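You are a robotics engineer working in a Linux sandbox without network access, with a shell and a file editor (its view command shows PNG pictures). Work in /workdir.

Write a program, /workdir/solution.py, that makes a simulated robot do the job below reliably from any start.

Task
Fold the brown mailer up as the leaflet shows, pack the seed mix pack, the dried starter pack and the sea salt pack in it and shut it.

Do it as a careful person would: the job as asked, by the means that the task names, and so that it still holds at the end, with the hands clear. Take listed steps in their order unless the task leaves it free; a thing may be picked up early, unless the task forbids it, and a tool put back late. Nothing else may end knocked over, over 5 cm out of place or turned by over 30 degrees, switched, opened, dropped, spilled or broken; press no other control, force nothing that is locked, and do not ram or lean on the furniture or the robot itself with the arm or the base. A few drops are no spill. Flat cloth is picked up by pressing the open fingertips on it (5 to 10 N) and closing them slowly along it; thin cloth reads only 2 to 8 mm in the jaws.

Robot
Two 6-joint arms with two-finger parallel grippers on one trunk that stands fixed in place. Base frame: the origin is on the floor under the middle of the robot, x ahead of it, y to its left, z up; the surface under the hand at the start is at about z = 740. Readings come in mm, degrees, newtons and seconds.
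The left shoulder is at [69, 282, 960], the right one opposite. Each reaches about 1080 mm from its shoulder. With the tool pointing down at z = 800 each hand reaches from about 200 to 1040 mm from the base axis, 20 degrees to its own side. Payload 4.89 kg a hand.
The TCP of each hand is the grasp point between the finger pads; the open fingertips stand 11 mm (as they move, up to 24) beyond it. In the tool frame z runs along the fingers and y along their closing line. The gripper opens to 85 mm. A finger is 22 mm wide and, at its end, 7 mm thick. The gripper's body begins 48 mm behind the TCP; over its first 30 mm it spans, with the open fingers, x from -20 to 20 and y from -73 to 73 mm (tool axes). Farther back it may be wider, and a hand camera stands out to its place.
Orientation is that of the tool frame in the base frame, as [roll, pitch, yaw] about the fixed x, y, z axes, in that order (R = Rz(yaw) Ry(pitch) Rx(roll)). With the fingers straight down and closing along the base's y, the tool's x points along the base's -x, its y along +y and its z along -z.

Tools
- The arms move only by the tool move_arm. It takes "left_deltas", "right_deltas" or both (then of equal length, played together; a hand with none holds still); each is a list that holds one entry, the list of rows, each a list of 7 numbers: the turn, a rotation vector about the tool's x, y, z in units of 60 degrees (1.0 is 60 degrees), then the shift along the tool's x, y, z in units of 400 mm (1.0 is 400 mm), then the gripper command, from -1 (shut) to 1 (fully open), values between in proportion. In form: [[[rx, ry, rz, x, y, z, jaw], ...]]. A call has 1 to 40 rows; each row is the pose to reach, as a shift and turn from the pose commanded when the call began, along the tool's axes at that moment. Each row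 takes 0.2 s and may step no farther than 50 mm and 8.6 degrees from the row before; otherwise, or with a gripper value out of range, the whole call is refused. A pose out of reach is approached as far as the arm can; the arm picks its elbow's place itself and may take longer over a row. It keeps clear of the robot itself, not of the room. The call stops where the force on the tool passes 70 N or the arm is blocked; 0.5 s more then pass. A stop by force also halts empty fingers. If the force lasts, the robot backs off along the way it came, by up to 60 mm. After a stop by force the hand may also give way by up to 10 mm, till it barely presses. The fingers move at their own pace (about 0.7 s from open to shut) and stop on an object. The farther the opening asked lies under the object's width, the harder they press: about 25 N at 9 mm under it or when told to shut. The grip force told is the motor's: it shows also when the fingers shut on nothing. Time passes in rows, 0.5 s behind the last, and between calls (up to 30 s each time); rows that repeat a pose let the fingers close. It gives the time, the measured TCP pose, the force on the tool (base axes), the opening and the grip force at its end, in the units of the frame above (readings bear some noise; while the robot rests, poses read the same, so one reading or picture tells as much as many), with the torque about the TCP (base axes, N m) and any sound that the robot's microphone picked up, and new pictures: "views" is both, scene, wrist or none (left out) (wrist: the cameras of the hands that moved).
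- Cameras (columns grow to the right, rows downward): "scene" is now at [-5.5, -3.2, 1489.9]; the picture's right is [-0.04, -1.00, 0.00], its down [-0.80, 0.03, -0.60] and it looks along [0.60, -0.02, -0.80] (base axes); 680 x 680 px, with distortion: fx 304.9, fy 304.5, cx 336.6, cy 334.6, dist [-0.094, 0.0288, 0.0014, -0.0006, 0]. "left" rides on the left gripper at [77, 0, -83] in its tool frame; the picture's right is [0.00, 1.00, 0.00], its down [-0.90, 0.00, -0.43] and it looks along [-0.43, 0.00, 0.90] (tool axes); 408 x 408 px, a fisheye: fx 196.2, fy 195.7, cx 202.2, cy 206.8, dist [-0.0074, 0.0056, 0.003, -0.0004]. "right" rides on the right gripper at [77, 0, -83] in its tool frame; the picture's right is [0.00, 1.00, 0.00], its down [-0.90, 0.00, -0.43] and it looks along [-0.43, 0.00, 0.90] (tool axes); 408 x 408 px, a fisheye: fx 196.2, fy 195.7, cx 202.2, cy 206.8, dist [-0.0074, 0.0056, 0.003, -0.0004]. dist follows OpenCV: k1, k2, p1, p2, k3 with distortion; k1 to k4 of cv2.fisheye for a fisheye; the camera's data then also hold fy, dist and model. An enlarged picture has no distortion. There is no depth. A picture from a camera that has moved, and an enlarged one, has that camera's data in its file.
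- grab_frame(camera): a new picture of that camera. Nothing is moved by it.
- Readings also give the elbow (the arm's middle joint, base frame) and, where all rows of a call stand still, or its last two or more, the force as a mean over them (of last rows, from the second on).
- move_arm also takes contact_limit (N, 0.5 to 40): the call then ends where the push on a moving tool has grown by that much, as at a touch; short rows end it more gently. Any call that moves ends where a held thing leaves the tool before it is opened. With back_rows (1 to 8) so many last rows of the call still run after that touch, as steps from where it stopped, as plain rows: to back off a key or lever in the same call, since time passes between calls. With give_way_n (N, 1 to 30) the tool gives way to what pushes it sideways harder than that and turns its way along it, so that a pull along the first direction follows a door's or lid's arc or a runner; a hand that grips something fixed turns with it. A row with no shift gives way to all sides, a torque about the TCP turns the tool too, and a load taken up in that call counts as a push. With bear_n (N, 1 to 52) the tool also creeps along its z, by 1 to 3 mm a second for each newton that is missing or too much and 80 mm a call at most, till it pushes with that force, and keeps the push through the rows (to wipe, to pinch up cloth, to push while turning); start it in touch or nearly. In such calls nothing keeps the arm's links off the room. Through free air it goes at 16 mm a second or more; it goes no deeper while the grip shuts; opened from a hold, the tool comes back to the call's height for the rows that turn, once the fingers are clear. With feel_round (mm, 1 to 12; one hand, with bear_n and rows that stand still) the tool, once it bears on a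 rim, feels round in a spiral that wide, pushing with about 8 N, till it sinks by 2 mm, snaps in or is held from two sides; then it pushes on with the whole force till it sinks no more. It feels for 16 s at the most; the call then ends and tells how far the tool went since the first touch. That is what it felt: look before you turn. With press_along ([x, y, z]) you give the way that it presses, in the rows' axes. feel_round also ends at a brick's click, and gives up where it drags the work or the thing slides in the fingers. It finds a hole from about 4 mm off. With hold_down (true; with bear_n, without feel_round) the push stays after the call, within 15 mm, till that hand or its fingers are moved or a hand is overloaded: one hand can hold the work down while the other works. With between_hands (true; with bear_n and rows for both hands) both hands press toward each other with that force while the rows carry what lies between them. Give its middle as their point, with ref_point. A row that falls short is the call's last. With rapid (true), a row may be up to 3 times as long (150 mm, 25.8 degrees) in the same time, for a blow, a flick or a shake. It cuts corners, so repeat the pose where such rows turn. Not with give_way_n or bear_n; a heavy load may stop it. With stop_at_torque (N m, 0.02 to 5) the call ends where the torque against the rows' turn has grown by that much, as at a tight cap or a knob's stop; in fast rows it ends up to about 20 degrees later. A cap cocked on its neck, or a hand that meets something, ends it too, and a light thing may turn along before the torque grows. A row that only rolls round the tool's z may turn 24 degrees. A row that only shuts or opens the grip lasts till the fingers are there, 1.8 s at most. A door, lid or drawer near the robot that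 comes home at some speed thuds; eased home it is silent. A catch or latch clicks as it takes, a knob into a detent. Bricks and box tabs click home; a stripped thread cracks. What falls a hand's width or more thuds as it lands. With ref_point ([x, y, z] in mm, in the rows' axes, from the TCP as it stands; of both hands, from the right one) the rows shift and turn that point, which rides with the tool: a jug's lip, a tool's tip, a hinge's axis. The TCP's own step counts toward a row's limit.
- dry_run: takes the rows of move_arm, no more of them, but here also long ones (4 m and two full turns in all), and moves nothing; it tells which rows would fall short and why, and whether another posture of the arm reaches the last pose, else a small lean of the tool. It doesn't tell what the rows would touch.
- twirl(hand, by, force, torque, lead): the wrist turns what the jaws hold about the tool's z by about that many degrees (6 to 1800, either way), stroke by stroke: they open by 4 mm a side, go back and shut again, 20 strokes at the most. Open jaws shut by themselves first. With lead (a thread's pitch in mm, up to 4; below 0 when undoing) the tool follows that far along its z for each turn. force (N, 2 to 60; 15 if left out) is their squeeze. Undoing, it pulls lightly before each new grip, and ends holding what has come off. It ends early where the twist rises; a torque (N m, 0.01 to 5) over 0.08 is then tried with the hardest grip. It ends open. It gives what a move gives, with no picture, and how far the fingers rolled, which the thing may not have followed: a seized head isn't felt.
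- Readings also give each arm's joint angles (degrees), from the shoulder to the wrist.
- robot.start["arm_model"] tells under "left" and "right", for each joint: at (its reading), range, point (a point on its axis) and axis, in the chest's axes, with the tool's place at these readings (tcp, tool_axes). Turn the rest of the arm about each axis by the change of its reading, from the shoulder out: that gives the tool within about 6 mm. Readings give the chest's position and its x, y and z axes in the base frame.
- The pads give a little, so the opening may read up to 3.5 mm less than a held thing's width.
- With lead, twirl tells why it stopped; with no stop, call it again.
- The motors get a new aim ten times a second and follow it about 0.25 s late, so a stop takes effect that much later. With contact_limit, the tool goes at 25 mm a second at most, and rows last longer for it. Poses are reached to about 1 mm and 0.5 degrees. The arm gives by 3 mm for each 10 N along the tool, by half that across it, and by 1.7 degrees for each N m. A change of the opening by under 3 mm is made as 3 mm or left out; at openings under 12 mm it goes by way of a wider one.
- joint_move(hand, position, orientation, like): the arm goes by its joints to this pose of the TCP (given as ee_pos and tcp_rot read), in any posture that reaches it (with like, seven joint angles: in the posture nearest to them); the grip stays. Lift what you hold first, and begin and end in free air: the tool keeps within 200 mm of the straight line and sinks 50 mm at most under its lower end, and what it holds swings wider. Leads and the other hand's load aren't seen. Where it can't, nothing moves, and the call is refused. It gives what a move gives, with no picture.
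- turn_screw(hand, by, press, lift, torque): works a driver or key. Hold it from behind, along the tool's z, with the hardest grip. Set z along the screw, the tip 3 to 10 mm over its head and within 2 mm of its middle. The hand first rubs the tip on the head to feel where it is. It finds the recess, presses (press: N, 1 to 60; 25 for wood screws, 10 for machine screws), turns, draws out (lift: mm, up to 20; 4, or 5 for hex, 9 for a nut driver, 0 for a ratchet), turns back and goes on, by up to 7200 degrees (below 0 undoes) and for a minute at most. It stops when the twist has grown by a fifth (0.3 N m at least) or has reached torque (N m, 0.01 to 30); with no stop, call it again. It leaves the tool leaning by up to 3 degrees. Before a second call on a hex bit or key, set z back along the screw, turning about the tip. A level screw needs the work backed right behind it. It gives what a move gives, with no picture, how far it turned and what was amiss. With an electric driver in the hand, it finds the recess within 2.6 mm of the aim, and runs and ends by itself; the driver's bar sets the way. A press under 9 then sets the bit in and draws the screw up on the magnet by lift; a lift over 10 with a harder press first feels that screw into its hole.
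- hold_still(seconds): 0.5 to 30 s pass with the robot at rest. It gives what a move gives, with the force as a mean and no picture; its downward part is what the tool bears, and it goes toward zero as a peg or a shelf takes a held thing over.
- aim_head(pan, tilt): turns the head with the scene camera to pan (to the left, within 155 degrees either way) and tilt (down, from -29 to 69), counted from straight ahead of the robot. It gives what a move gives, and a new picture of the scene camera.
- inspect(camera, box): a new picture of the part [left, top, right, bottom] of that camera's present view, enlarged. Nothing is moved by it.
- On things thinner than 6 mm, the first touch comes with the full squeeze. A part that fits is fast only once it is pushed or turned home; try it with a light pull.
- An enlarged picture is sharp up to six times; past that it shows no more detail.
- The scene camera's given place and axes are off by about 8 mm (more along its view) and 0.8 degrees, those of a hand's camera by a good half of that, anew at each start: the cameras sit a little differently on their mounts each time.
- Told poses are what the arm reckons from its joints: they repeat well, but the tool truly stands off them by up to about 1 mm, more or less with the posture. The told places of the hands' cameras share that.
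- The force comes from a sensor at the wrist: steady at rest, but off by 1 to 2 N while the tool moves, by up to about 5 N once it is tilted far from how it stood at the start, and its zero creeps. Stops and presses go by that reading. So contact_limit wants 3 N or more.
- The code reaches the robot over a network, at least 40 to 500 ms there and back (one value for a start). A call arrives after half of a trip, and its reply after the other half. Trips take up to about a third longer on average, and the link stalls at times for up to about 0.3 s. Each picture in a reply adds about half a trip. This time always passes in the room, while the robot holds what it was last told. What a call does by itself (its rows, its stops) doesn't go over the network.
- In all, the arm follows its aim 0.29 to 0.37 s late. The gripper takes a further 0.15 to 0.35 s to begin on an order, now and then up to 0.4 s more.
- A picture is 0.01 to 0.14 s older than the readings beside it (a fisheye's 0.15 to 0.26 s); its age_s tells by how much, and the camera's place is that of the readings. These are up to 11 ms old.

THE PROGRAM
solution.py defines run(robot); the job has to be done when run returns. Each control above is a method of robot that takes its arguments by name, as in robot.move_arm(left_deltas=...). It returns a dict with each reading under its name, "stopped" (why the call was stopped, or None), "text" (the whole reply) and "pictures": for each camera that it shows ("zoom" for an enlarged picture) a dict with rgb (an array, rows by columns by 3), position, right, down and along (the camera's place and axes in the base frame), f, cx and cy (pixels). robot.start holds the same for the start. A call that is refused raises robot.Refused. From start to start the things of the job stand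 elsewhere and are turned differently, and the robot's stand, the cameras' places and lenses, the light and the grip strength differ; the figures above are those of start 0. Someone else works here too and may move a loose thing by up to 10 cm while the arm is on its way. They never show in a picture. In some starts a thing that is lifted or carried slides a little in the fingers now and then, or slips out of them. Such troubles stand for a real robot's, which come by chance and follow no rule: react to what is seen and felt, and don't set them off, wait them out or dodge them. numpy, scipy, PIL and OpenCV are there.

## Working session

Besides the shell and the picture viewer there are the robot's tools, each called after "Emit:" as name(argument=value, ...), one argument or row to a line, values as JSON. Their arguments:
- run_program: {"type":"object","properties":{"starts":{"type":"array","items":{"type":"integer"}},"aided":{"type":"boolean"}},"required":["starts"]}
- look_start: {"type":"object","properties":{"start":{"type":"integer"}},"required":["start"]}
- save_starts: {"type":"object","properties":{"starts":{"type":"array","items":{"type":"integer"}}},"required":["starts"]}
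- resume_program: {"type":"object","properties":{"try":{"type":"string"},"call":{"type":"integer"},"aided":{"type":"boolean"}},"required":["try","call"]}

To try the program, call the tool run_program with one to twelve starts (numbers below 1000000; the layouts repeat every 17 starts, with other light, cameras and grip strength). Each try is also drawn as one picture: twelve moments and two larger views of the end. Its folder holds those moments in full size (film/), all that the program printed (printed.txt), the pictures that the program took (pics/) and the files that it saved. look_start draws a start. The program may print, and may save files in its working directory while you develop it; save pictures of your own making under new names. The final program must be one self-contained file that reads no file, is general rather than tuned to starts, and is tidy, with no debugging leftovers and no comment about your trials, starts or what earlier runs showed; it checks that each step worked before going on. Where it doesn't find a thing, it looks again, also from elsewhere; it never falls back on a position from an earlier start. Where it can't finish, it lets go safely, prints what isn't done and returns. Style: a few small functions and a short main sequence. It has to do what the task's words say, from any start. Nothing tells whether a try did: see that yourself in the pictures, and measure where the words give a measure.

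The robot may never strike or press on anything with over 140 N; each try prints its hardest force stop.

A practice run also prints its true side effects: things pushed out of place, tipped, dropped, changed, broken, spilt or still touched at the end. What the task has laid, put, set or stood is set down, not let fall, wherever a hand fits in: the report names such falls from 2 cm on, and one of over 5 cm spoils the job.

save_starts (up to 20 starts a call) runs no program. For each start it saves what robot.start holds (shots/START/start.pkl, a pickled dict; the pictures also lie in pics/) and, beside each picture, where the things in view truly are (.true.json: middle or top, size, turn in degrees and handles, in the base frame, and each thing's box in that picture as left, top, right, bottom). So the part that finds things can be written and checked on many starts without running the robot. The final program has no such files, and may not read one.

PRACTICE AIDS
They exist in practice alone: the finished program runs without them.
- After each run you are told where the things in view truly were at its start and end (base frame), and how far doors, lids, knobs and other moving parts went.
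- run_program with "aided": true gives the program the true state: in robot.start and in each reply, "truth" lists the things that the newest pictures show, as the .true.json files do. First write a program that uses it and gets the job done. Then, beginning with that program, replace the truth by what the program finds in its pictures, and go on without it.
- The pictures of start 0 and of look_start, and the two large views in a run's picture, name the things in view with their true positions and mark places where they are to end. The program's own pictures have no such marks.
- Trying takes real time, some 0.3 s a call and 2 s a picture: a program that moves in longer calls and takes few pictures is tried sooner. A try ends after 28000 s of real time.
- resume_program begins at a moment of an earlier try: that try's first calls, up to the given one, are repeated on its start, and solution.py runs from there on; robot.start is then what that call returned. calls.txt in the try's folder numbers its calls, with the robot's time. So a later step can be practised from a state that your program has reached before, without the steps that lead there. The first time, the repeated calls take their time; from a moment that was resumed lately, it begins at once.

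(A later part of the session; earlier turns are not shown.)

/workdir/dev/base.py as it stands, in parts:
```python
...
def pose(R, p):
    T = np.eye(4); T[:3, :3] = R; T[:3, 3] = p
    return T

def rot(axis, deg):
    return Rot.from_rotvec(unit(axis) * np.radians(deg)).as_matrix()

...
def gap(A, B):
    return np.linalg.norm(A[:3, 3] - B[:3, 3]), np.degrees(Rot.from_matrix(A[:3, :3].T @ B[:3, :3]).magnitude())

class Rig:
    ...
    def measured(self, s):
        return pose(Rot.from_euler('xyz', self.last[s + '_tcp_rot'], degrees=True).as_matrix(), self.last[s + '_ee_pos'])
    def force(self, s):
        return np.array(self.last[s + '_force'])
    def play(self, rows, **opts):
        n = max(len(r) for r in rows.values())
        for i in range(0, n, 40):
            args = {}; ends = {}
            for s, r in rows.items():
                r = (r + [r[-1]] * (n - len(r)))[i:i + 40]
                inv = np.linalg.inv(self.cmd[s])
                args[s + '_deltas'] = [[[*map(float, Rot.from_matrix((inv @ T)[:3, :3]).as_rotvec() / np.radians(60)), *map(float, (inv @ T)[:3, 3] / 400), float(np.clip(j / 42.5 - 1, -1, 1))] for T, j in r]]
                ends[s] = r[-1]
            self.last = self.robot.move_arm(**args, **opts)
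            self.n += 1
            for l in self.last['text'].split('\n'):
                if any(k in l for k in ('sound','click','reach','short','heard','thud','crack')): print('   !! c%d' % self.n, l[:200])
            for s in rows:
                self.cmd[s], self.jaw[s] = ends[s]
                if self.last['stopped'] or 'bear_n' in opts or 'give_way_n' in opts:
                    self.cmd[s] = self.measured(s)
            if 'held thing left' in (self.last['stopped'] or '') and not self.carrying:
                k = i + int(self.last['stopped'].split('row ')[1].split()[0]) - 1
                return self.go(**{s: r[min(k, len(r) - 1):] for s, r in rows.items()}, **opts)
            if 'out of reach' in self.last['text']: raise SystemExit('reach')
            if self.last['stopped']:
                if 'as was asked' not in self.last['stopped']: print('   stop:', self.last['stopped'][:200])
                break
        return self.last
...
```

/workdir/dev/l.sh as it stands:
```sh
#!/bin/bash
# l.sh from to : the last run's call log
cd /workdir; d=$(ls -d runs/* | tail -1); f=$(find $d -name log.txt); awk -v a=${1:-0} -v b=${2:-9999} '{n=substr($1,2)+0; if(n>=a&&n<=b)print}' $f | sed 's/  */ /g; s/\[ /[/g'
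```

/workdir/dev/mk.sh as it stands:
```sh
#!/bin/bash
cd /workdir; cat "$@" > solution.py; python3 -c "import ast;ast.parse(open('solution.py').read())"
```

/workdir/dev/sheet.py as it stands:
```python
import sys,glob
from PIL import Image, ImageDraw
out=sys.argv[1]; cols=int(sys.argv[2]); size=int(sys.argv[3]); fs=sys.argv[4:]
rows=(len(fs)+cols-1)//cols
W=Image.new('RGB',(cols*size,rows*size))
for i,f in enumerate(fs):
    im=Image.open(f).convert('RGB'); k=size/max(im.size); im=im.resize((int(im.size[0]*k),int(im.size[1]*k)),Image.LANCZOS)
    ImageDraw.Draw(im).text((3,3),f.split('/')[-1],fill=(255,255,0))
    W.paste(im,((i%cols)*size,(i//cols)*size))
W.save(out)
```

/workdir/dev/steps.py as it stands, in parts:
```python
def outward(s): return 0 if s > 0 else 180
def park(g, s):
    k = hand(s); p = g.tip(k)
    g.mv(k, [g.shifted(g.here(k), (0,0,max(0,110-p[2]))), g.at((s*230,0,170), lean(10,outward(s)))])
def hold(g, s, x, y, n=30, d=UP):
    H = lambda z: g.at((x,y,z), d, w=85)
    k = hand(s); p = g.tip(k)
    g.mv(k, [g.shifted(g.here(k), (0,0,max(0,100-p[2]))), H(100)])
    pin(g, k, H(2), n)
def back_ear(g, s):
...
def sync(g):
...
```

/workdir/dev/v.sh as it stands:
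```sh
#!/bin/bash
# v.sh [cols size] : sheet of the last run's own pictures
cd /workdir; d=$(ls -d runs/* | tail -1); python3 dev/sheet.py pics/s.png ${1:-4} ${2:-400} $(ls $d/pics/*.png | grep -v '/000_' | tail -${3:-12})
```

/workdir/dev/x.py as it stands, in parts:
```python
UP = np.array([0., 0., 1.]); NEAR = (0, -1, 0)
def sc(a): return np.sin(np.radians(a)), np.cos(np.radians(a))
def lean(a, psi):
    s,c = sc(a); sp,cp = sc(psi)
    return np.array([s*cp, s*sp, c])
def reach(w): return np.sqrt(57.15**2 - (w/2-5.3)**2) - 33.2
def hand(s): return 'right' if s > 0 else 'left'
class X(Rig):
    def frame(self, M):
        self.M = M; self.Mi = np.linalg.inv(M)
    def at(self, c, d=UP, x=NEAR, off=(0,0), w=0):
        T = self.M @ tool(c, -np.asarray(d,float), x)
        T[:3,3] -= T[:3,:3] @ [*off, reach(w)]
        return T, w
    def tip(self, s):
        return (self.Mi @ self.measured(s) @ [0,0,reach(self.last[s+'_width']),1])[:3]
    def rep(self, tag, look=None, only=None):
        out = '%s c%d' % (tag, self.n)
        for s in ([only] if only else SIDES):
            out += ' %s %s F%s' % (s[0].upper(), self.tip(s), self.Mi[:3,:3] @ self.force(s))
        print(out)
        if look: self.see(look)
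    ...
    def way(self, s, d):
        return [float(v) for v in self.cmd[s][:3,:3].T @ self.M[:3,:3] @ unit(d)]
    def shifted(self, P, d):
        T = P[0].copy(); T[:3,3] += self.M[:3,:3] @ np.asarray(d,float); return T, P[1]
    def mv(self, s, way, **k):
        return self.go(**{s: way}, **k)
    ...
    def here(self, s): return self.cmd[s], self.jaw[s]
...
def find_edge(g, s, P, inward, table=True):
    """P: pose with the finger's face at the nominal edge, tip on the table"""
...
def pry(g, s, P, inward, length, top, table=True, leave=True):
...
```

Emit:
resume_program(
  try="019_start12",
  call=40,
  aided=true,
)

```text
start 12: the program ran to its end; ended at 173 s after 41 calls; force stops 0; side effects: none; picture: runs/022_start12/film.png
truly, at the start (base frame, mm): brown mailer middle [484.0, -55.0, 741.0], turned -88.0 degrees; seed mix pack middle [812.0, 157.0, 748.0], turned 155.0 degrees; brown mailer inside top [488.0, -55.0, 743.0], turned -88.0 degrees; dried starter pack middle [470.0, 280.0, 748.0], turned 48.0 degrees; sea salt pack middle [562.0, -411.0, 748.0], turned 30.0 degrees; brown mailer right back ear middle [587.0, -186.0, 741.0], turned to 0.0 degrees (shut 90.0, open 0.0); brown mailer right inner wall middle [492.0, -276.0, 741.0], turned to 0.0 degrees (shut 90.0, open 0.0); brown mailer right wall top middle [490.0, -238.0, 741.0], turned to 0.0 degrees (shut 90.0, open 0.0); brown mailer right lid wing middle [686.0, -172.0, 741.0], turned to 0.0 degrees (shut 90.0, open 0.0); brown mailer right outer wall middle [489.0, -199.0, 741.0], turned to 0.0 degrees (shut 90.0, open 0.0); brown mailer left inner wall middle [477.0, 166.0, 741.0], turned to 0.0 degrees (shut 90.0, open 0.0); brown mailer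 left back ear middle [578.0, 82.0, 741.0], turned to 0.0 degrees (shut 90.0, open 0.0); brown mailer left wall top middle [479.0, 128.0, 741.0], turned to 0.0 degrees (shut 90.0, open 0.0); brown mailer left outer wall middle [480.0, 89.0, 741.0], turned to 0.0 degrees (shut 90.0, open 0.0); brown mailer left lid wing middle [678.0, 75.0, 741.0], turned to 0.0 degrees (shut 90.0, open 0.0); brown mailer right front ear middle [391.0, -192.0, 741.0], turned to 0.0 degrees (shut 90.0, open 0.0)
truly, at the end (base frame, mm): brown mailer middle [490.0, -55.0, 742.0], turned -87.0 degrees; seed mix pack middle [812.0, 157.0, 748.0], turned 155.0 degrees; brown mailer inside top [494.0, -55.0, 743.0], turned -87.0 degrees; dried starter pack middle [470.0, 280.0, 748.0], turned 48.0 degrees; sea salt pack middle [562.0, -411.0, 748.0], turned 30.0 degrees; brown mailer left inner wall middle [480.0, 166.0, 742.0], turned to -0.0 degrees (shut 90.0, open 0.0); brown mailer right inner wall middle [499.0, -276.0, 742.0], turned to 0.0 degrees (shut 90.0, open 0.0); brown mailer left wall top middle [481.0, 127.0, 742.0], turned to -0.0 degrees (shut 90.0, open 0.0); brown mailer right wall top middle [498.0, -238.0, 742.0], turned to 0.0 degrees (shut 90.0, open 0.0); brown mailer right front ear middle [443.0, -160.0, 784.0], turned to 93.7 degrees (shut 90.0, open 0.0); brown mailer left front ear middle [434.0, 46.0, 784.0], turned to 92.1 degrees (shut 90.0, open 0.0); brown mailer left outer wall middle [483.0, 89.0, 742.0], turned to 0.0 degrees (shut 90.0, open 0.0); brown mailer right outer wall middle [496.0, -199.0, 742.0], turned to 0.0 degrees (shut 90.0, open 0.0); brown mailer left back ear middle [583.0, 53.0, 770.0], turned to 91.0 degrees (shut 90.0, open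 0.0); brown mailer right back ear middle [592.0, -156.0, 770.0], turned to 89.9 degrees (shut 90.0, open 0.0); brown mailer front wall middle [412.0, -59.0, 774.0], turned to 67.1 degrees (shut 90.0, open 0.0)
truly, parts that move: brown mailer right back ear turns from 90 (shut) to 0 (open) degrees: 0 at the start, 0 to 90 on the way, 89.9 at the end; brown mailer right inner wall turns from 90 (shut) to 0 (open) degrees: 0 at the start, 0 to 0 on the way, 0 at the end; brown mailer right wall top turns from 90 (shut) to 0 (open) degrees: 0 at the start, 0 to 0 on the way, 0 at the end; brown mailer right lid wing turns from 90 (shut) to 0 (open) degrees: 0 at the start, 0 to 0 on the way, 0 at the end; brown mailer right outer wall turns from 90 (shut) to 0 (open) degrees: 0 at the start, 0 to 0 on the way, 0 at the end; brown mailer left inner wall turns from 90 (shut) to 0 (open) degrees: 0 at the start, 0 to 0 on the way, -0 at the end; brown mailer left back ear turns from 90 (shut) to 0 (open) degrees: 0 at the start, 0 to 91.1 on the way, 91 at the end; brown mailer left wall top turns from 90 (shut) to 0 (open) degrees: 0 at the start, 0 to 0 on the way, -0 at the end
   edge 3.6 5.2 [0.1 1.9 0.1]
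   pry 6.2 [ 0.6  0.1 -2.2]
pried c12 R [  30.8 -137.4   14.9] F[ 0.4 -6.2 -2. ]
     box [488.0, -56.0, 742.0] -88.0 0 | BW=0 FW=21 LBE=91 LFE=0 LLW=0 LOW=0 LWT=-0 L=0 RBE=90 RFE=0 ROW=0
front c14 R [ 29.4 -27.6  38.9] F[-0.5 -5.9  7.1]
     box [490.0, -56.0, 741.0] -87.0 0 | BW=0 FW=140 LBE=91 LFE=-9 LOW=0 LWT=-0 L=-0 RBE=90 RFE=-9 ROW=-0 RWT=0
free c16 R [  29.7 -108.8   51.9] F[0.5 0.4 0.5]
     box [490.0, -56.0, 741.0] -87.0 0 | BW=0 FW=72 LBE=91 LFE=-1 LLW=0 LOW=0 LWT=-0 L=-0 RBE=90 RFE=-1 ROW=-0
in c19 R [ 79.7 -66.9  43.7] F[1.  0.6 0.3]
     box [490.0, -56.0, 741.0] -87.0 0 | BW=0 FW=68 LBE=91 LFE=-1 LOW=0 LWT=-0 L=-0 RBE=90 RFE=141 ROW=-0 RWT=0
squeeze c21 R [ 79.8 -57.4  43.9] F[-1.4 -0.8  0.3]
     box [490.0, -56.0, 741.0] -87.0 0 | BW=0 FW=87 LBE=91 LFE=-1 LOW=0 LWT=-0 RBE=90 RFE=172 RIW=0 ROW=0 RWT=0
free c23 R [144.6 -67.8 101.6] F[-0.2  0.2 -0.6]
     box [490.0, -56.0, 741.0] -87.0 0 | BW=0 FW=66 LBE=91 LFE=-1 LOW=0 LWT=-0 RBE=90 RFE=94 RIW=0 ROW=-0 RWT=0
in c32 L [-80.2 -69.1  28.7] F[-0.3  1.1 -0.2]
     box [489.0, -55.0, 741.0] -87.0 0 | BW=0 FW=68 LBE=91 LFE=144 LIW=-0 LOW=0 LWT=-0 RBE=90 RFE=94 ROW=0 RWT=0
squeeze c34 L [-80.5 -60.   28.5] F[ 0.8  0.2 -0.4]
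     box [489.0, -55.0, 741.0] -87.0 0 | BW=0 FW=87 LBE=91 LFE=170 LIW=-0 LOW=0 LWT=-0 RBE=90 RFE=94 ROW=0 RWT=0
free c36 L [-145.6  -69.4   86.7] F[ 0.6  0.5 -1.1]
     box [490.0, -55.0, 741.0] -87.0 0 | BW=0 FW=67 LBE=91 LFE=92 LIW=-0 LOW=0 LWT=-0 RBE=90 RFE=94 ROW=0 RWT=0
     box [490.0, -55.0, 742.0] -87.0 0 | FW=67 LBE=91 LFE=92 LIW=-0 LOW=0 LWT=-0 RBE=90 RFE=94 RIW=0 ROW=0 RWT=0
   sync [490. -55.] -87.4
```

```bash
cd /workdir && tail -2 runs/022_start12/calls.txt && python3 - <<'E'
s=open('dev/base.py').read()
s=s.replace('''                    self.cmd[s] = self.measured(s)
''','''                    self.cmd[s] = self.measured(s)
                elif np.linalg.norm(self.force(s)) < 3 and gap(self.cmd[s], self.measured(s))[0] > 2.5:
                    self.cmd[s] = self.measured(s)
''')
open('dev/base.py','w').write(s)
s=open('dev/steps.py').read()
s=s.replace('''def park(g, s):
    k = hand(s); p = g.tip(k)
    g.mv(k, [g.shifted(g.here(k), (0,0,max(0,110-p[2]))), g.at((s*230,0,170), lean(10,outward(s)))])
def hold(g, s, x, y, n=30, d=UP):
    H = lambda z: g.at((x,y,z), d, w=85)
    k = hand(s); p = g.tip(k)
    g.mv(k, [g.shifted(g.here(k), (0,0,max(0,100-p[2]))), H(100)])
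''','''def rise(g, k, z=110):
    if g.tip(k)[2] < z-5: g.mv(k, g.shifted(g.here(k), (0,0,z-g.tip(k)[2])))
def park(g, s):
    k = hand(s); rise(g, k)
    g.mv(k, g.at((s*230,0,170), lean(10,outward(s))))
def hold(g, s, x, y, n=30, d=UP, w=85):
    H = lambda z: g.at((x,y,z), d, w=w)
    k = hand(s); rise(g, k)
    g.mv(k, H(110))
''')
s+='''def side_pry(g, s):
    k = hand(s); rise(g, k)
    g.mv(k, g.at((s*270,0,110)))
    return pry(g, k, g.at((s*255,0,0), off=(0,s*7.25)), (-s,0,0), 69, 45)
def stand_walls(g):
    k = 'left'; x = -103
    def E(y, z, tilt, w=85, off=42.5): return g.at((x,y,z), lean(8,180)+[0,sc(tilt)[0],0], (-1,0,0), (0,off), w)
    arc = [E(64+67.6*sc(a)[1]-27*sc(a)[0], 1.4+67.6*sc(a)[0]+27*sc(a)[1], 12) for a in range(0,86,5)]
    rise(g, k); g.mv(k, [E(142,110,12), E(142,28,12)])
    g.mv(k, arc[:10], step=8); g.rep('45','scene',k)
    g.mv(k, arc[10:], step=8); g.rep('85','scene',k)
    g.mv(k, [E(0,72,0,85,0)]*2, step=3); g.rep('land','scene',k)
    for w in (70,55,40):
        g.mv(k, [E(0,83.5-reach(w),0,w,0)]*4); g.rep('w%d'%w,'scene',k)
    g.mv(k, [g.here(k)]*4, bear_n=22, hold_down=True, press_along=g.way(k,(0,0,-1))); g.rep('held','scene',k)
def roll(g, s):
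    k = hand(s)
    U = lambda x, z, L, w: g.at((s*x,0,z), lean(L,outward(s)), off=(0,s*w/2), w=w)
    rise(g, k); g.mv(k, [U(280,110,45,0), U(272,8,45,0)])
    g.mv(k, [U(240,8,45,0), U(228,39,45,0), U(202,81,45,0)], step=10); g.rep('30','scene',k)
    g.mv(k, [U(202,81,45,64)]*3+[U(157,108,45,64), U(110,115,45,64)], step=10); g.rep('70','scene',k)
    g.mv(k, [U(85,110,46,64), U(68,101,46,64)], step=8); g.rep('88','scene',k)
    g.mv(k, [U(59,89,37,64), U(55,77,27,63)], step=6); g.rep('180','scene',k)
    g.mv(k, [U(57,62,18,56), U(63,50,11,48)], step=5); g.rep('210','scene',k)
    g.mv(k, [U(80,38,0,30)], step=5); g.rep('240','scene',k)
    g.mv(k, [U(104.5-w/2,38,0,w) for w in (24,24,18,18,14,14,7,7,7,7,7)]); g.rep('shut','scene',k)
    g.mv(k, [U(104.5-w/2,38,0,w) for w in (30,30,30)]+[U(89.5,110,0,30)]); g.rep('free','scene',k)
'''
open('dev/steps.py','w').write(s)
E
cat > dev/e.py <<'E'
def run(robot):
    g = X(robot); g.frame(pose(rot((0,0,1),-87.4),[490,-55,740])); g.scene = robot.grab_frame(camera='scene')['pictures']['scene']
    g.jaw = dict(left=0, right=0)
    hold(g, -1, -20, 0, 30, w=60); side_pry(g, 1); g.rep('pried','scene')
    park(g, -1); hold(g, 1, 25, 0, 35, w=60); stand_walls(g)
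    roll(g, 1)
    park(g, 1); park(g, -1); sync(g)
E
dev/mk.sh dev/base.py dev/x.py dev/steps.py dev/e.py
```

```text
80 172.9 s move_arm
81 173.0 s inspect
```

Emit:
resume_program(
  try="022_start12",
  call=81,
  aided=true,
)

```text
start 12: the program ran to its end; ended at 267 s after 63 calls; force stops 0; side effects: none; picture: runs/023_start12/film.png
truly, at the start (base frame, mm): brown mailer middle [484.0, -55.0, 741.0], turned -88.0 degrees; seed mix pack middle [812.0, 157.0, 748.0], turned 155.0 degrees; brown mailer inside top [488.0, -55.0, 743.0], turned -88.0 degrees; dried starter pack middle [470.0, 280.0, 748.0], turned 48.0 degrees; sea salt pack middle [562.0, -411.0, 748.0], turned 30.0 degrees; brown mailer right back ear middle [587.0, -186.0, 741.0], turned to 0.0 degrees (shut 90.0, open 0.0); brown mailer right inner wall middle [492.0, -276.0, 741.0], turned to 0.0 degrees (shut 90.0, open 0.0); brown mailer right wall top middle [490.0, -238.0, 741.0], turned to 0.0 degrees (shut 90.0, open 0.0); brown mailer right lid wing middle [686.0, -172.0, 741.0], turned to 0.0 degrees (shut 90.0, open 0.0); brown mailer right outer wall middle [489.0, -199.0, 741.0], turned to 0.0 degrees (shut 90.0, open 0.0); brown mailer left inner wall middle [477.0, 166.0, 741.0], turned to 0.0 degrees (shut 90.0, open 0.0); brown mailer left back ear middle [578.0, 82.0, 741.0], turned to 0.0 degrees (shut 90.0, open 0.0); brown mailer left wall top middle [479.0, 128.0, 741.0], turned to 0.0 degrees (shut 90.0, open 0.0); brown mailer left outer wall middle [480.0, 89.0, 741.0], turned to 0.0 degrees (shut 90.0, open 0.0); brown mailer left lid wing middle [678.0, 75.0, 741.0], turned to 0.0 degrees (shut 90.0, open 0.0); brown mailer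 right front ear middle [391.0, -192.0, 741.0], turned to 0.0 degrees (shut 90.0, open 0.0)
truly, at the end (base frame, mm): brown mailer middle [507.0, -55.0, 784.0], turned -87.0 degrees; seed mix pack middle [812.0, 157.0, 748.0], turned 155.0 degrees; brown mailer inside top [511.0, -55.0, 783.0], turned -87.0 degrees; dried starter pack middle [470.0, 280.0, 748.0], turned 48.0 degrees; sea salt pack middle [562.0, -411.0, 748.0], turned 30.0 degrees; brown mailer right inner wall middle [518.0, -276.0, 784.0], turned to -0.9 degrees (shut 90.0, open 0.0); brown mailer left inner wall middle [496.0, 166.0, 784.0], turned to -0.0 degrees (shut 90.0, open 0.0); brown mailer right front ear middle [504.0, -159.0, 846.0], turned to 92.2 degrees (shut 90.0, open 0.0); brown mailer left front ear middle [494.0, 51.0, 846.0], turned to 87.7 degrees (shut 90.0, open 0.0); brown mailer right wall top middle [516.0, -238.0, 784.0], turned to 0.9 degrees (shut 90.0, open 0.0); brown mailer left wall top middle [498.0, 128.0, 784.0], turned to -0.0 degrees (shut 90.0, open 0.0); brown mailer right outer wall middle [514.0, -199.0, 784.0], turned to 0.2 degrees (shut 90.0, open 0.0); brown mailer left outer wall middle [500.0, 89.0, 784.0], turned to -0.0 degrees (shut 90.0, open 0.0); brown mailer right back ear middle [595.0, -156.0, 771.0], turned to 89.4 degrees (shut 90.0, open 0.0); brown mailer left back ear middle [584.0, 53.0, 771.0], turned to 90.9 degrees (shut 90.0, open 0.0); brown mailer front wall middle [473.0, -57.0, 858.0], turned to 71.9 degrees (shut 90.0, open 0.0)
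truly, parts that move: brown mailer right back ear turns from 90 (shut) to 0 (open) degrees: 0 at the start, 0 to 90 on the way, 89.4 at the end; brown mailer right inner wall turns from 90 (shut) to 0 (open) degrees: 0 at the start, -0.9 to 14.7 on the way, -0.9 at the end; brown mailer right wall top turns from 90 (shut) to 0 (open) degrees: 0 at the start, 0 to 16.7 on the way, 0.9 at the end; brown mailer right lid wing turns from 90 (shut) to 0 (open) degrees: 0 at the start, 0 to 0 on the way, 0 at the end; brown mailer right outer wall turns from 90 (shut) to 0 (open) degrees: 0 at the start, 0 to 5.2 on the way, 0.2 at the end; brown mailer left inner wall turns from 90 (shut) to 0 (open) degrees: 0 at the start, 0 to 0 on the way, -0 at the end; brown mailer left back ear turns from 90 (shut) to 0 (open) degrees: 0 at the start, 0 to 94.2 on the way, 90.9 at the end; brown mailer left wall top turns from 90 (shut) to 0 (open) degrees: 0 at the start, 0 to 0 on the way, -0 at the end
1 1.1]
     box [490.0, -55.0, 741.0] -87.0 0 | BW=39 FW=67 LBE=90 LFE=92 LLW=0 LOW=0 LWT=-0 L=-0 RBE=90 RFE=94 ROW=0
85 c27 L [-102.     1.8   82.8] F[0.4 2.6 5.9]
     box [490.0, -55.0, 741.0] -87.0 0 | BW=79 FW=67 LBE=91 LFE=92 LLW=0 LOW=0 LWT=-0 L=-0 RBE=90 RFE=94 ROW=0
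land c29 L [-101.8    0.    75.6] F[0.3 2.7 6.1]
     box [490.0, -55.0, 741.0] -87.0 0 | BW=78 FW=68 LBE=92 LFE=92 LIW=-0 LLW=0 LOW=0 LWT=-0 RBE=90 RFE=94 ROW=0
w70 c31 L [-101.6   -0.1   72.9] F[0.4 1.1 8.5]
     box [490.0, -55.0, 741.0] -87.0 0 | BW=83 FW=75 LBE=93 LFE=92 LLW=0 LOW=0 LWT=-0 L=-0 RBE=90 RFE=94 ROW=0
w55 c33 L [-101.6   -0.    68.9] F[ 1.3  0.7 10.1]
     box [490.0, -55.0, 741.0] -87.0 0 | BW=90 FW=82 LBE=93 LFE=93 LLW=-0 LOW=0 LWT=-0 L=-3 RBE=90 RFE=94 ROW=0
w40 c36 L [-102.8   -0.1   62.7] F[1.  1.3 7.7]
     box [490.0, -55.0, 741.0] -87.0 0 | BW=89 FW=86 LBE=92 LFE=91 LLW=-0 LOW=0 LWT=-0 L=-1 RBE=90 RFE=94 ROW=0
held c38 L [-102.5   -0.    55. ] F[-0.1  0.6 10.5]
     box [490.0, -55.0, 741.0] -87.0 0 | BW=91 FW=92 LBE=93 LFE=91 LLW=-1 LOW=0 LWT=-0 L=-5 RBE=90 RFE=94 ROW=0
30 c43 R [202.1  -0.4  81.2] F[-0.1  0.6 -0.8]
     box [490.0, -55.0, 741.0] -87.0 0 | BW=78 FW=80 LBE=91 LFE=88 LIW=-0 LLW=-1 LOW=0 LWT=-0 RIW=-1 ROW=0 RWT=1
70 c45 R [132.4  -0.1  92. ] F[ 0.1  0.3 -0.8]
     box [490.0, -55.0, 741.0] -87.0 0 | LBE=91 LFE=88 LLW=-1 LOW=0 LWT=-0 RBE=90 RFE=94 RIW=-1 RLW=0 ROW=0 RWT=1
88 c47 R [90.2  0.2 77.8] F[ 0.2  0.8 -1. ]
     box [490.0, -55.0, 741.0] -87.0 0 | FW=80 LBE=91 LFE=88 LLW=-1 LOW=0 LWT=-0 RBE=90 RFE=94 RLW=0 ROW=0 RWT=1
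180 c49 R [83.   0.1 63. ] F[-0.2  0.3 -0.1]
     box [490.0, -55.0, 741.0] -87.0 0 | FW=80 LBE=91 LFE=88 LLW=-1 LOW=0 LWT=-0 RBE=90 RFE=94 RLW=0 ROW=0 RWT=1
210 c51 R [85.8 -0.3 45.4] F[0.2 0.1 0.5]
     box [490.0, -55.0, 741.0] -87.0 0 | BW=78 FW=80 LBE=91 LFE=88 LLW=-1 LOW=0 LWT=-0 RBE=90 RFE=94 ROW=0 RWT=1
240 c53 R [94.7 -0.5 38.7] F[-0.1  0.3  0.6]
     box [490.0, -55.0, 741.0] -87.0 0 | FW=80 LBE=91 LFE=88 LLW=-1 LOW=0 LWT=-0 RBE=89 RFE=94 RLW=0 ROW=0 RWT=1
shut c55 R [104.4  -0.7  38.2] F[-0.1 -0.2  0.4]
     box [490.0, -55.0, 741.0] -87.0 0 | FW=80 LBE=91 LFE=88 LLW=-1 LOW=0 LWT=-0 RBE=89 RFE=92 RLW=0 ROW=0 RWT=1
free c57 R [104.5  -0.9 109.8] F[ 0.4  0.2 -0.1]
     box [490.0, -55.0, 741.0] -87.0 0 | BW=78 FW=80 LBE=91 LFE=88 LIW=-0 LLW=-1 LOW=0 LWT=-0 RBE=89 RFE=92 RLW=0
     box [507.0, -55.0, 784.0] -87.0 41 | FW=72 LBE=91 LFE=88 LIW=-0 LOW=-0 LWT=-0 RBE=89 RFE=92 RIW=-1 ROW=0 RWT=1
   sync [507. -55.] -87.2
```

```bash
cd /workdir && head -8 runs/023_start12/printed.txt; dev/l.sh 36 44 | cut -c1-160; dev/v.sh 4 400 16
```

```text
   edge 2.2 3.8 [-1.4 -0.2  0.5]
   pry 6.2 [1.3 0.3 0.4]
pried c14 L [-19.7   1.1   3.6] F[-2.  -5.8 30.8] R [277.    0.4  50.5] F[0.2 0.2 0.3]
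     box [490.0, -55.0, 741.0] -87.0 0 | BW=-0 FW=67 LBE=91 LFE=92 LOW=0 LWT=-0 RBE=90 RFE=94 RIW=-1 ROW=0 RWT=1
45 c25 L [-102.5   52.4   78.6] F[0.6 6.1 1.1]
     box [490.0, -55.0, 741.0] -87.0 0 | BW=39 FW=67 LBE=90 LFE=92 LLW=0 LOW=0 LWT=-0 L=-0 RBE=90 RFE=94 ROW=0
85 c27 L [-102.     1.8   82.8] F[0.4 2.6 5.9]
     box [490.0, -55.0, 741.0] -87.0 0 | BW=79 FW=67 LBE=91 LFE=92 LLW=0 LOW=0 LWT=-0 L=-0 RBE=90 RFE=94 ROW=0
c36 t232.1 l n3 goal [-103. -0. 61.5] at [-102.8 -0.1 62.7] w42 F[1. 1.3 7.7] Q[-0.03, 0.07, -0.01] rot0.2 
c36 t232.1 l n4 goal [-103. -0. 61.5] at [-102.8 -0.1 62.7] w42 F[1. 1.3 7.7] Q[-0.03, 0.07, -0.01] rot0.2 
c38 t234.4 l n4 bear=22,hold=True goal [-103. -0. 61.5] at [-102.5 -0. 55. ] w44 F[-0.1 0.6 10.5] Q[0.14, 0.06, 0.0] rot0.5 
c41 t237.8 r n2 goal [22.6 0.8 108.9] at [22.5 0.7 108.7] w59 F[-0.1 0.1 0.1] Q[-0.03, 0.01, 0.0] rot0.0 
c41 t237.8 r n3 goal [22.6 0.8 108.9] at [22.5 0.7 108.7] w59 F[-0.1 0.1 0.1] Q[-0.03, 0.01, 0.0] rot0.0 
c42 t240.7 r n10 goal [272. -0. 8.] at [271.8 -0.4 8.1] w0 F[-0.4 0.6 -0.7] Q[0.03, 0.1, 0.03] rot0.1 
c43 t244.0 r n13 goal [202. -0. 81.] at [202.1 -0.4 81.2] w0 F[-0.1 0.6 -0.8] Q[0.03, 0.12, 0.01] rot0.2 
```

View /workdir/pics/s.png

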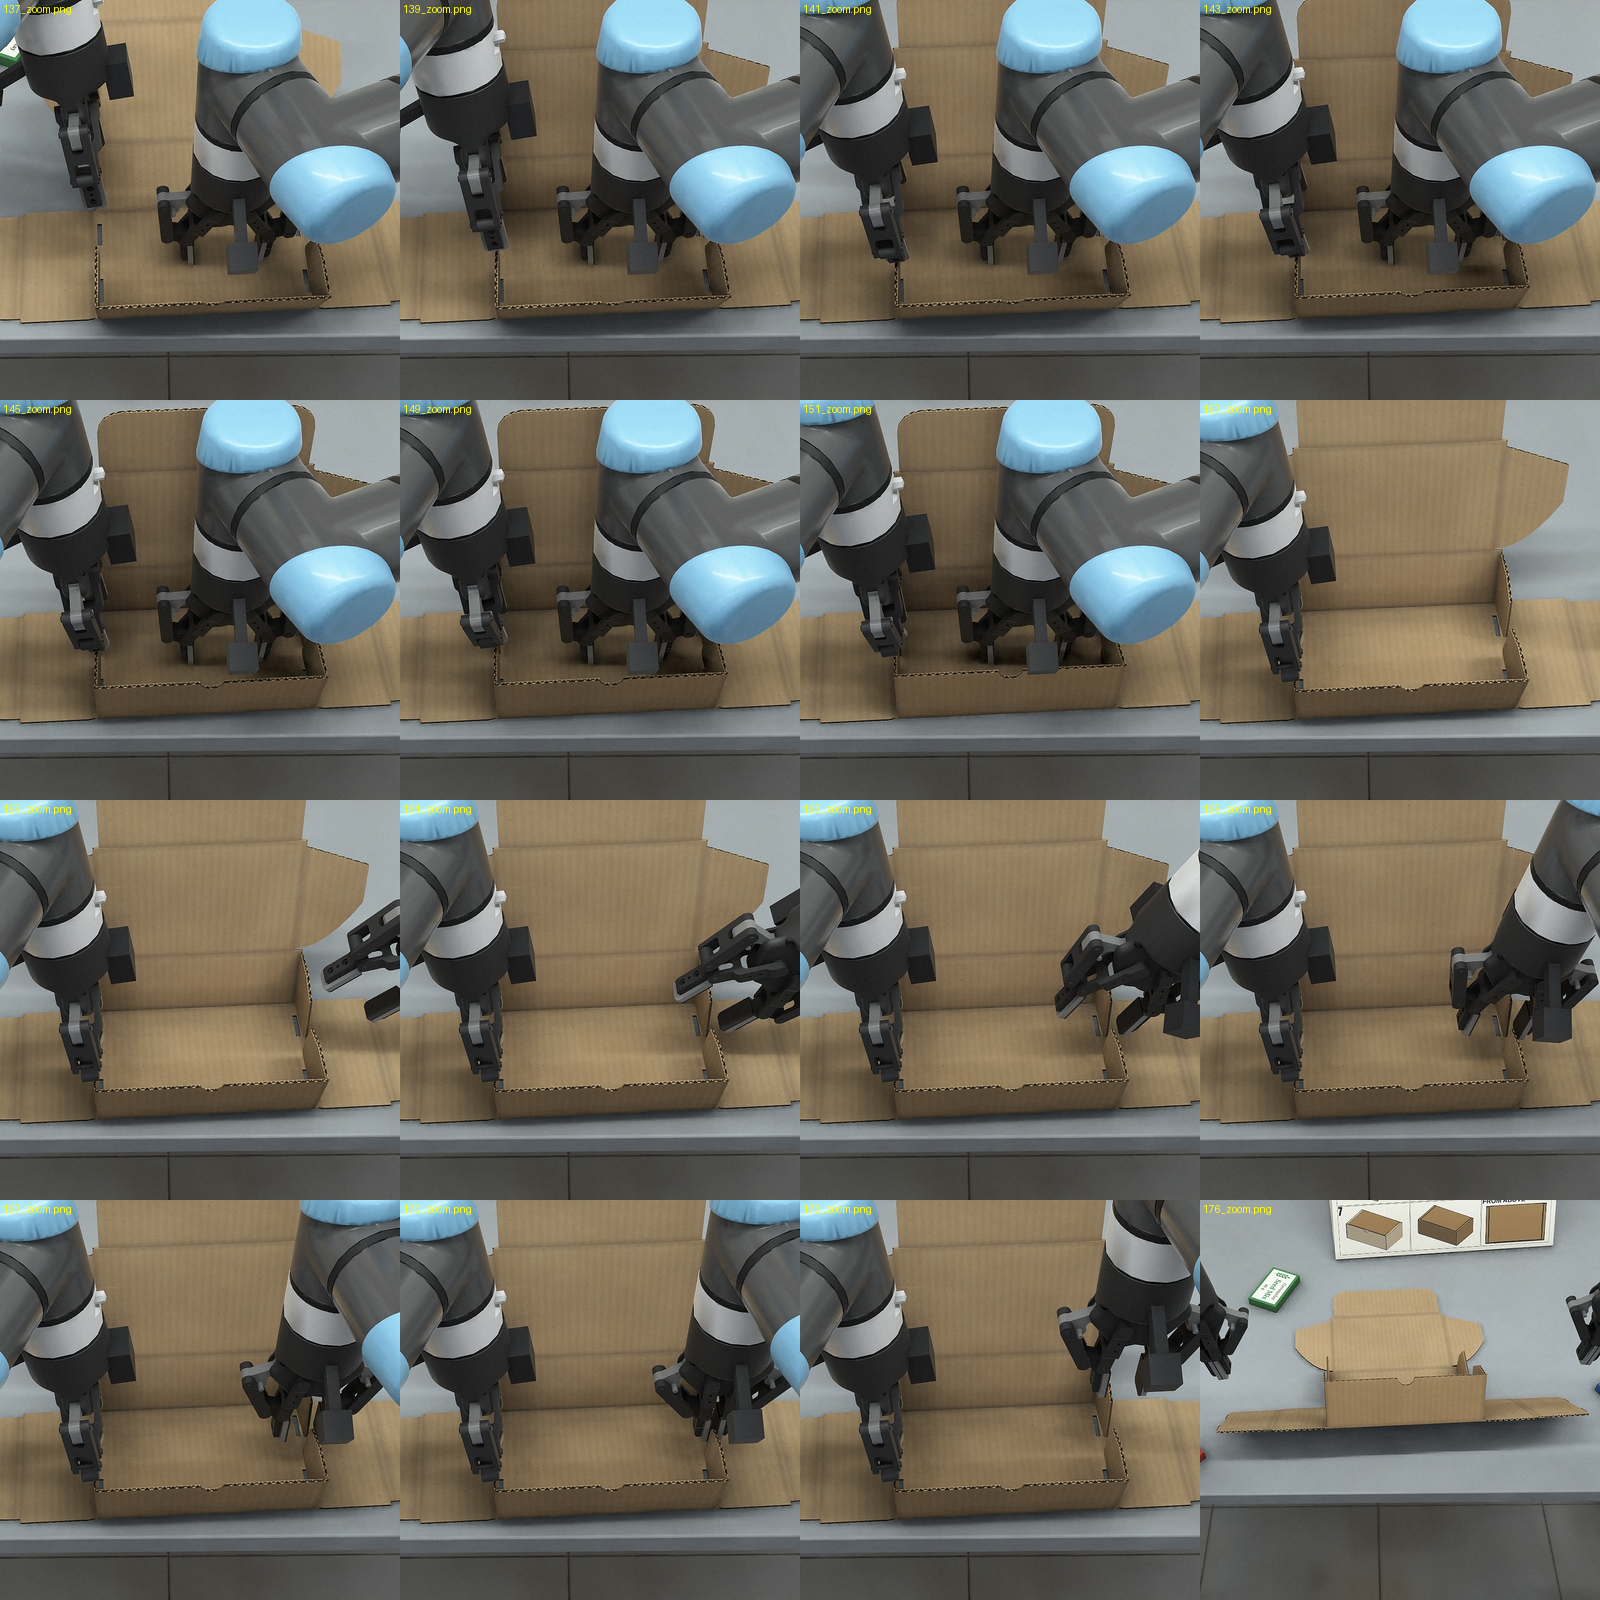

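```bash
cd /workdir && python3 - <<'E'
s=open('dev/steps.py').read()
a=s.index('def side_pry'); b=s.index('def stand_walls')
s=s[:a]+'''def side_lift(g, s):
    k = hand(s); rise(g, k)
    g.mv(k, g.at((s*270,0,110)))
    V = lambda x, z, L: g.at((s*x,0,z), lean(L,outward(s)), off=(0,s*7.25))
    d = pry(g, k, V(255,0,0), (-s,0,0), 69, 25, leave=False)
    x, z = 248.5+s*d[0], 29+d[2]
    g.mv(k, [V(x-.5,z,10), V(x-1.5,z,20), V(x-4,z,30), V(x-10,z-1,38), V(222,28,45)], step=4, turn=4); g.rep('ramp','scene',k)
    g.mv(k, [V(212,50,45), V(196,84,45), V(152,112,45), V(105,120,45), V(80,115,45)], step=10); g.rep('up','scene',k)
def side_free(g, s):
    k = hand(s)
    V = lambda x, z, L: g.at((s*x,0,z), lean(L,outward(s)), off=(0,s*7.25))
    g.mv(k, [V(105,120,45), V(152,112,45), V(200,90,45), V(250,90,45), V(250,150,45)], step=20); g.rep('free','scene',k)
'''+s[b:]
s=s.replace('''    for w in (70,55,40):
        g.mv(k, [E(0,83.5-reach(w),0,w,0)]*4); g.rep('w%d'%w,'scene',k)
    g.mv(k, [g.here(k)]*4, bear_n=22, hold_down=True, press_along=g.way(k,(0,0,-1))); g.rep('held','scene',k)
''','''    for w in (70,55,40):
        g.mv(k, [E((85-w)/18,83.5-reach(w),0,w,0)]*4)
    g.rep('held','scene',k)
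''')
s=s.replace("step=8); g.rep('45','scene',k)","step=8)").replace("step=8); g.rep('85','scene',k)","step=8)").replace("; g.rep('land','scene',k)","")
s=s.replace('''    rise(g, k); g.mv(k, [U(280,110,45,0), U(272,8,45,0)])
    g.mv(k, [U(240,8,45,0), U(228,39,45,0), U(202,81,45,0)], step=10); g.rep('30','scene',k)
    g.mv(k, [U(202,81,45,64)]*3+[U(157,108,45,64), U(110,115,45,64)], step=10); g.rep('70','scene',k)
''','''    rise(g, k, 150); g.mv(k, [U(250,150,45,64), U(245,90,45,64)]); g.rep('ready','scene',k)
    g.mv(k, [U(202,81,45,64), U(157,108,45,64), U(110,115,45,64)], step=10); g.rep('70','scene',k)
''')
open('dev/steps.py','w').write(s)
E
cat > dev/e.py <<'E'
def run(robot):
    g = X(robot); g.frame(pose(rot((0,0,1),-87.4),[490,-55,740])); g.scene = robot.grab_frame(camera='scene')['pictures']['scene']
    g.jaw = dict(left=0, right=0)
    hold(g, -1, -20, 0, 30, w=60); side_lift(g, 1); side_free(g, 1)
    park(g, -1); hold(g, 1, 25, 0, 35, w=60); stand_walls(g)
    roll(g, 1)
    park(g, 1); park(g, -1); sync(g)
E
dev/mk.sh dev/base.py dev/x.py dev/steps.py dev/e.py
```

```text
(no output)
```

Emit:
resume_program(
  try="022_start12",
  call=81,
  aided=true,
)

```text
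start 12: the program ran to its end; ended at 268 s after 56 calls; force stops 0; side effects: none; picture: runs/024_start12/film.png
truly, at the start (base frame, mm): brown mailer middle [484.0, -55.0, 741.0], turned -88.0 degrees; seed mix pack middle [812.0, 157.0, 748.0], turned 155.0 degrees; brown mailer inside top [488.0, -55.0, 743.0], turned -88.0 degrees; dried starter pack middle [470.0, 280.0, 748.0], turned 48.0 degrees; sea salt pack middle [562.0, -411.0, 748.0], turned 30.0 degrees; brown mailer right back ear middle [587.0, -186.0, 741.0], turned to 0.0 degrees (shut 90.0, open 0.0); brown mailer right inner wall middle [492.0, -276.0, 741.0], turned to 0.0 degrees (shut 90.0, open 0.0); brown mailer right wall top middle [490.0, -238.0, 741.0], turned to 0.0 degrees (shut 90.0, open 0.0); brown mailer right lid wing middle [686.0, -172.0, 741.0], turned to 0.0 degrees (shut 90.0, open 0.0); brown mailer right outer wall middle [489.0, -199.0, 741.0], turned to 0.0 degrees (shut 90.0, open 0.0); brown mailer left inner wall middle [477.0, 166.0, 741.0], turned to 0.0 degrees (shut 90.0, open 0.0); brown mailer left back ear middle [578.0, 82.0, 741.0], turned to 0.0 degrees (shut 90.0, open 0.0); brown mailer left wall top middle [479.0, 128.0, 741.0], turned to 0.0 degrees (shut 90.0, open 0.0); brown mailer left outer wall middle [480.0, 89.0, 741.0], turned to 0.0 degrees (shut 90.0, open 0.0); brown mailer left lid wing middle [678.0, 75.0, 741.0], turned to 0.0 degrees (shut 90.0, open 0.0); brown mailer right front ear middle [391.0, -192.0, 741.0], turned to 0.0 degrees (shut 90.0, open 0.0)
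truly, at the end (base frame, mm): brown mailer middle [513.0, 115.0, 742.0], turned -99.0 degrees; seed mix pack middle [829.0, 188.0, 748.0], turned 165.0 degrees; brown mailer inside top [517.0, 115.0, 743.0], turned -99.0 degrees; dried starter pack middle [484.0, 402.0, 748.0], turned 14.0 degrees; sea salt pack middle [562.0, -411.0, 748.0], turned 30.0 degrees; brown mailer left front ear middle [479.0, 226.0, 784.0], turned to 91.3 degrees (shut 90.0, open 0.0); brown mailer front wall middle [436.0, 127.0, 774.0], turned to 67.1 degrees (shut 90.0, open 0.0); brown mailer left outer wall middle [535.0, 257.0, 741.0], turned to -0.0 degrees (shut 90.0, open 0.0); brown mailer right front ear middle [447.0, 21.0, 784.0], turned to 93.0 degrees (shut 90.0, open 0.0); brown mailer left back ear middle [626.0, 204.0, 770.0], turned to 90.2 degrees (shut 90.0, open 0.0); brown mailer left wall top middle [541.0, 296.0, 741.0], turned to 0.0 degrees (shut 90.0, open 0.0); brown mailer right inner wall middle [482.0, -86.0, 796.0], turned to 27.6 degrees (shut 90.0, open 0.0); brown mailer back wall middle [612.0, 100.0, 742.0], turned to -0.0 degrees (shut 90.0, open 0.0); brown mailer left inner wall middle [547.0, 334.0, 742.0], turned to -0.0 degrees (shut 90.0, open 0.0); brown mailer right back ear middle [594.0, -4.0, 770.0], turned to 89.4 degrees (shut 90.0, open 0.0); brown mailer right outer wall middle [491.0, -25.0, 754.0], turned to 20.7 degrees (shut 90.0, open 0.0)
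truly, parts that move: brown mailer right back ear turns from 90 (shut) to 0 (open) degrees: 0 at the start, 0 to 89.9 on the way, 89.4 at the end; brown mailer right inner wall turns from 90 (shut) to 0 (open) degrees: 0 at the start, 0 to 59 on the way, 27.6 at the end; brown mailer right wall top turns from 90 (shut) to 0 (open) degrees: 0 at the start, 0 to 13.9 on the way, 1.2 at the end; brown mailer right lid wing turns from 90 (shut) to 0 (open) degrees: 0 at the start, 0 to 0 on the way, 0 at the end; brown mailer right outer wall turns from 90 (shut) to 0 (open) degrees: 0 at the start, 0 to 65.6 on the way, 20.7 at the end; brown mailer left inner wall turns from 90 (shut) to 0 (open) degrees: 0 at the start, 0 to 0 on the way, -0 at the end; brown mailer left back ear turns from 90 (shut) to 0 (open) degrees: 0 at the start, 0 to 91 on the way, 90.2 at the end; brown mailer left wall top turns from 90 (shut) to 0 (open) degrees: 0 at the start, -0.1 to 0 on the way, 0 at the end
   edge 2.2 3.9 [-0.9  0.6  0.8]
   pry 5.7 [ 0.9 -0.   0. ]
ramp c13 R [234.2   1.4  26.8] F[22.8 -0.3  8. ]
     box [491.0, -39.0, 741.0] -88.0 0 | BW=0 FW=67 LBE=91 LFE=92 LOW=0 LWT=-0 RBE=90 RFE=93 RIW=14 ROW=-0 RWT=11
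up c15 R [ 83.6  -0.7 110.5] F[0.8 1.  0.9]
     box [491.0, -39.0, 741.0] -88.0 0 | BW=0 FW=67 LBE=91 LFE=92 LOW=0 LWT=-0 RBE=90 RFE=93 RIW=59 ROW=66 RWT=14
free c17 R [253.8   0.4 144.2] F[-0.3  0.4 -0.7]
     box [491.0, -39.0, 741.0] -88.0 0 | BW=0 FW=67 LBE=91 LFE=92 LOW=0 LWT=-0 RBE=90 RFE=93 RIW=28 ROW=29 RWT=1
held c32 L [-103.3    2.6   60.6] F[1.2 0.5 0.8]
     box [491.0, -41.0, 741.0] -88.0 0 | BW=0 FW=67 LBE=90 LFE=92 LIW=-0 LOW=0 LWT=-0 RBE=90 RFE=93 ROW=28 RWT=1
ready c36 R [266.9  -0.5  67.2] F[-0.3  0.6 -0.8]
     box [491.0, -41.0, 742.0] -88.0 0 | BW=0 FW=67 LBE=90 LFE=92 LIW=-0 LOW=0 LWT=-0 RFE=93 RIW=28 ROW=28 RWT=1
70 c38 R [131.7   0.3  92.1] F[ 0.4  0.4 -1.3]
     box [493.0, 8.0, 742.0] -90.0 0 | BW=-0 FW=67 LBE=90 LFE=92 LOW=0 LWT=0 RBE=90 RFE=93 RIW=33 ROW=48 RWT=4
88 c40 R [89.3 -0.  77.8] F[ 0.5  0.4 -0.8]
     box [495.0, 47.0, 742.0] -91.0 0 | BW=-0 FW=67 LBE=90 LFE=91 LOW=0 LWT=0 RBE=90 RFE=93 RIW=35 ROW=48 RWT=4
180 c42 R [82.5  0.  62.9] F[0.4 0.4 0.2]
     box [497.0, 67.0, 741.0] -94.0 0 | BW=-0 FW=67 LBE=90 LFE=91 LOW=0 LWT=0 RBE=90 RFE=93 RIW=34 ROW=46 RWT=4
210 c44 R [85.8 -0.  46. ] F[1.2 0.  1.8]
     box [505.0, 95.0, 742.0] -97.0 0 | BW=0 FW=67 LBE=90 LFE=91 LOW=-0 RBE=89 RFE=93 RIW=50 RLW=0 ROW=20 RWT=8
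240 c46 R [93.8  0.1 38.5] F[ 0.4 -0.   1.1]
     box [513.0, 112.0, 742.0] -99.0 0 | BW=0 FW=67 LBE=90 LFE=91 LOW=-0 RBE=89 RFE=93 RIW=31 RLW=0 ROW=17 RWT=2
shut c48 R [103.6  -0.5  37.3] F[-0.1  0.3  0.6]
     box [513.0, 113.0, 741.0] -99.0 0 | BW=0 FW=67 LBE=90 LFE=91 LOW=-0 RBE=89 RFE=93 RIW=26 RLW=0 ROW=21 RWT=1
free c50 R [103.7  -0.2 109.9] F[-0.  -0.1  0.3]
     box [513.0, 115.0, 742.0] -99.0 0 | BW=-0 FW=67 LBE=90 LFE=91 LOW=-0 RBE=89 RFE=93 RIW=28 RLW=0 ROW=21 RWT=1
     box [513.0, 115.0, 742.0] -99.0 0 | BW=-0 FW=67 LBE=90 LFE=91 LIW=-0 LOW=-0 LWT=0 RBE=89 RFE=93 RIW=28 ROW=21
   sync [513. 115.] -98.9
```

```bash
cd /workdir && cat > dev/e.py <<'E'
def run(robot):
    g = X(robot); g.frame(pose(rot((0,0,1),-87.4),[490,-55,740])); g.scene = robot.grab_frame(camera='scene')['pictures']['scene']
    g.jaw = dict(left=0, right=0)
    for s in (1,-1):
        k = hand(s)
        hold(g, -s, -20*s, 0, 30, w=60)
        V = lambda x, z, L=0: g.at((s*x,0,z), lean(L,outward(s)), off=(0,s*7.25))
        g.mv(k, V(270,110))
        d = find_edge(g, k, V(255,0), (-s,0,0))
        arc = lambda e, o: g.shifted(V(183+(72-o)*sc(e)[1], (72-o)*sc(e)[0]), d)
        if s > 0:
            g.mv(k, [arc(0,1.2)]*2+[arc(e,1.5) for e in (5,14,25,37,49,60)])
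        else:
            g.mv(k, [arc(0,0.5)]*3+[arc(e,1.5) for e in (3,8,15,25,35,45,55,60)], bear_n=9, hold_down=True, press_along=g.way(k,(-s,0,-0.4)))
        g.rep('top','scene',k)
        g.mv(k, g.shifted(g.here(k),(s*70,0,10))); g.rep('free','scene',k)
        park(g, s); park(g, -s)
E
dev/mk.sh dev/base.py dev/x.py dev/steps.py dev/e.py
```

```text
(no output)
```

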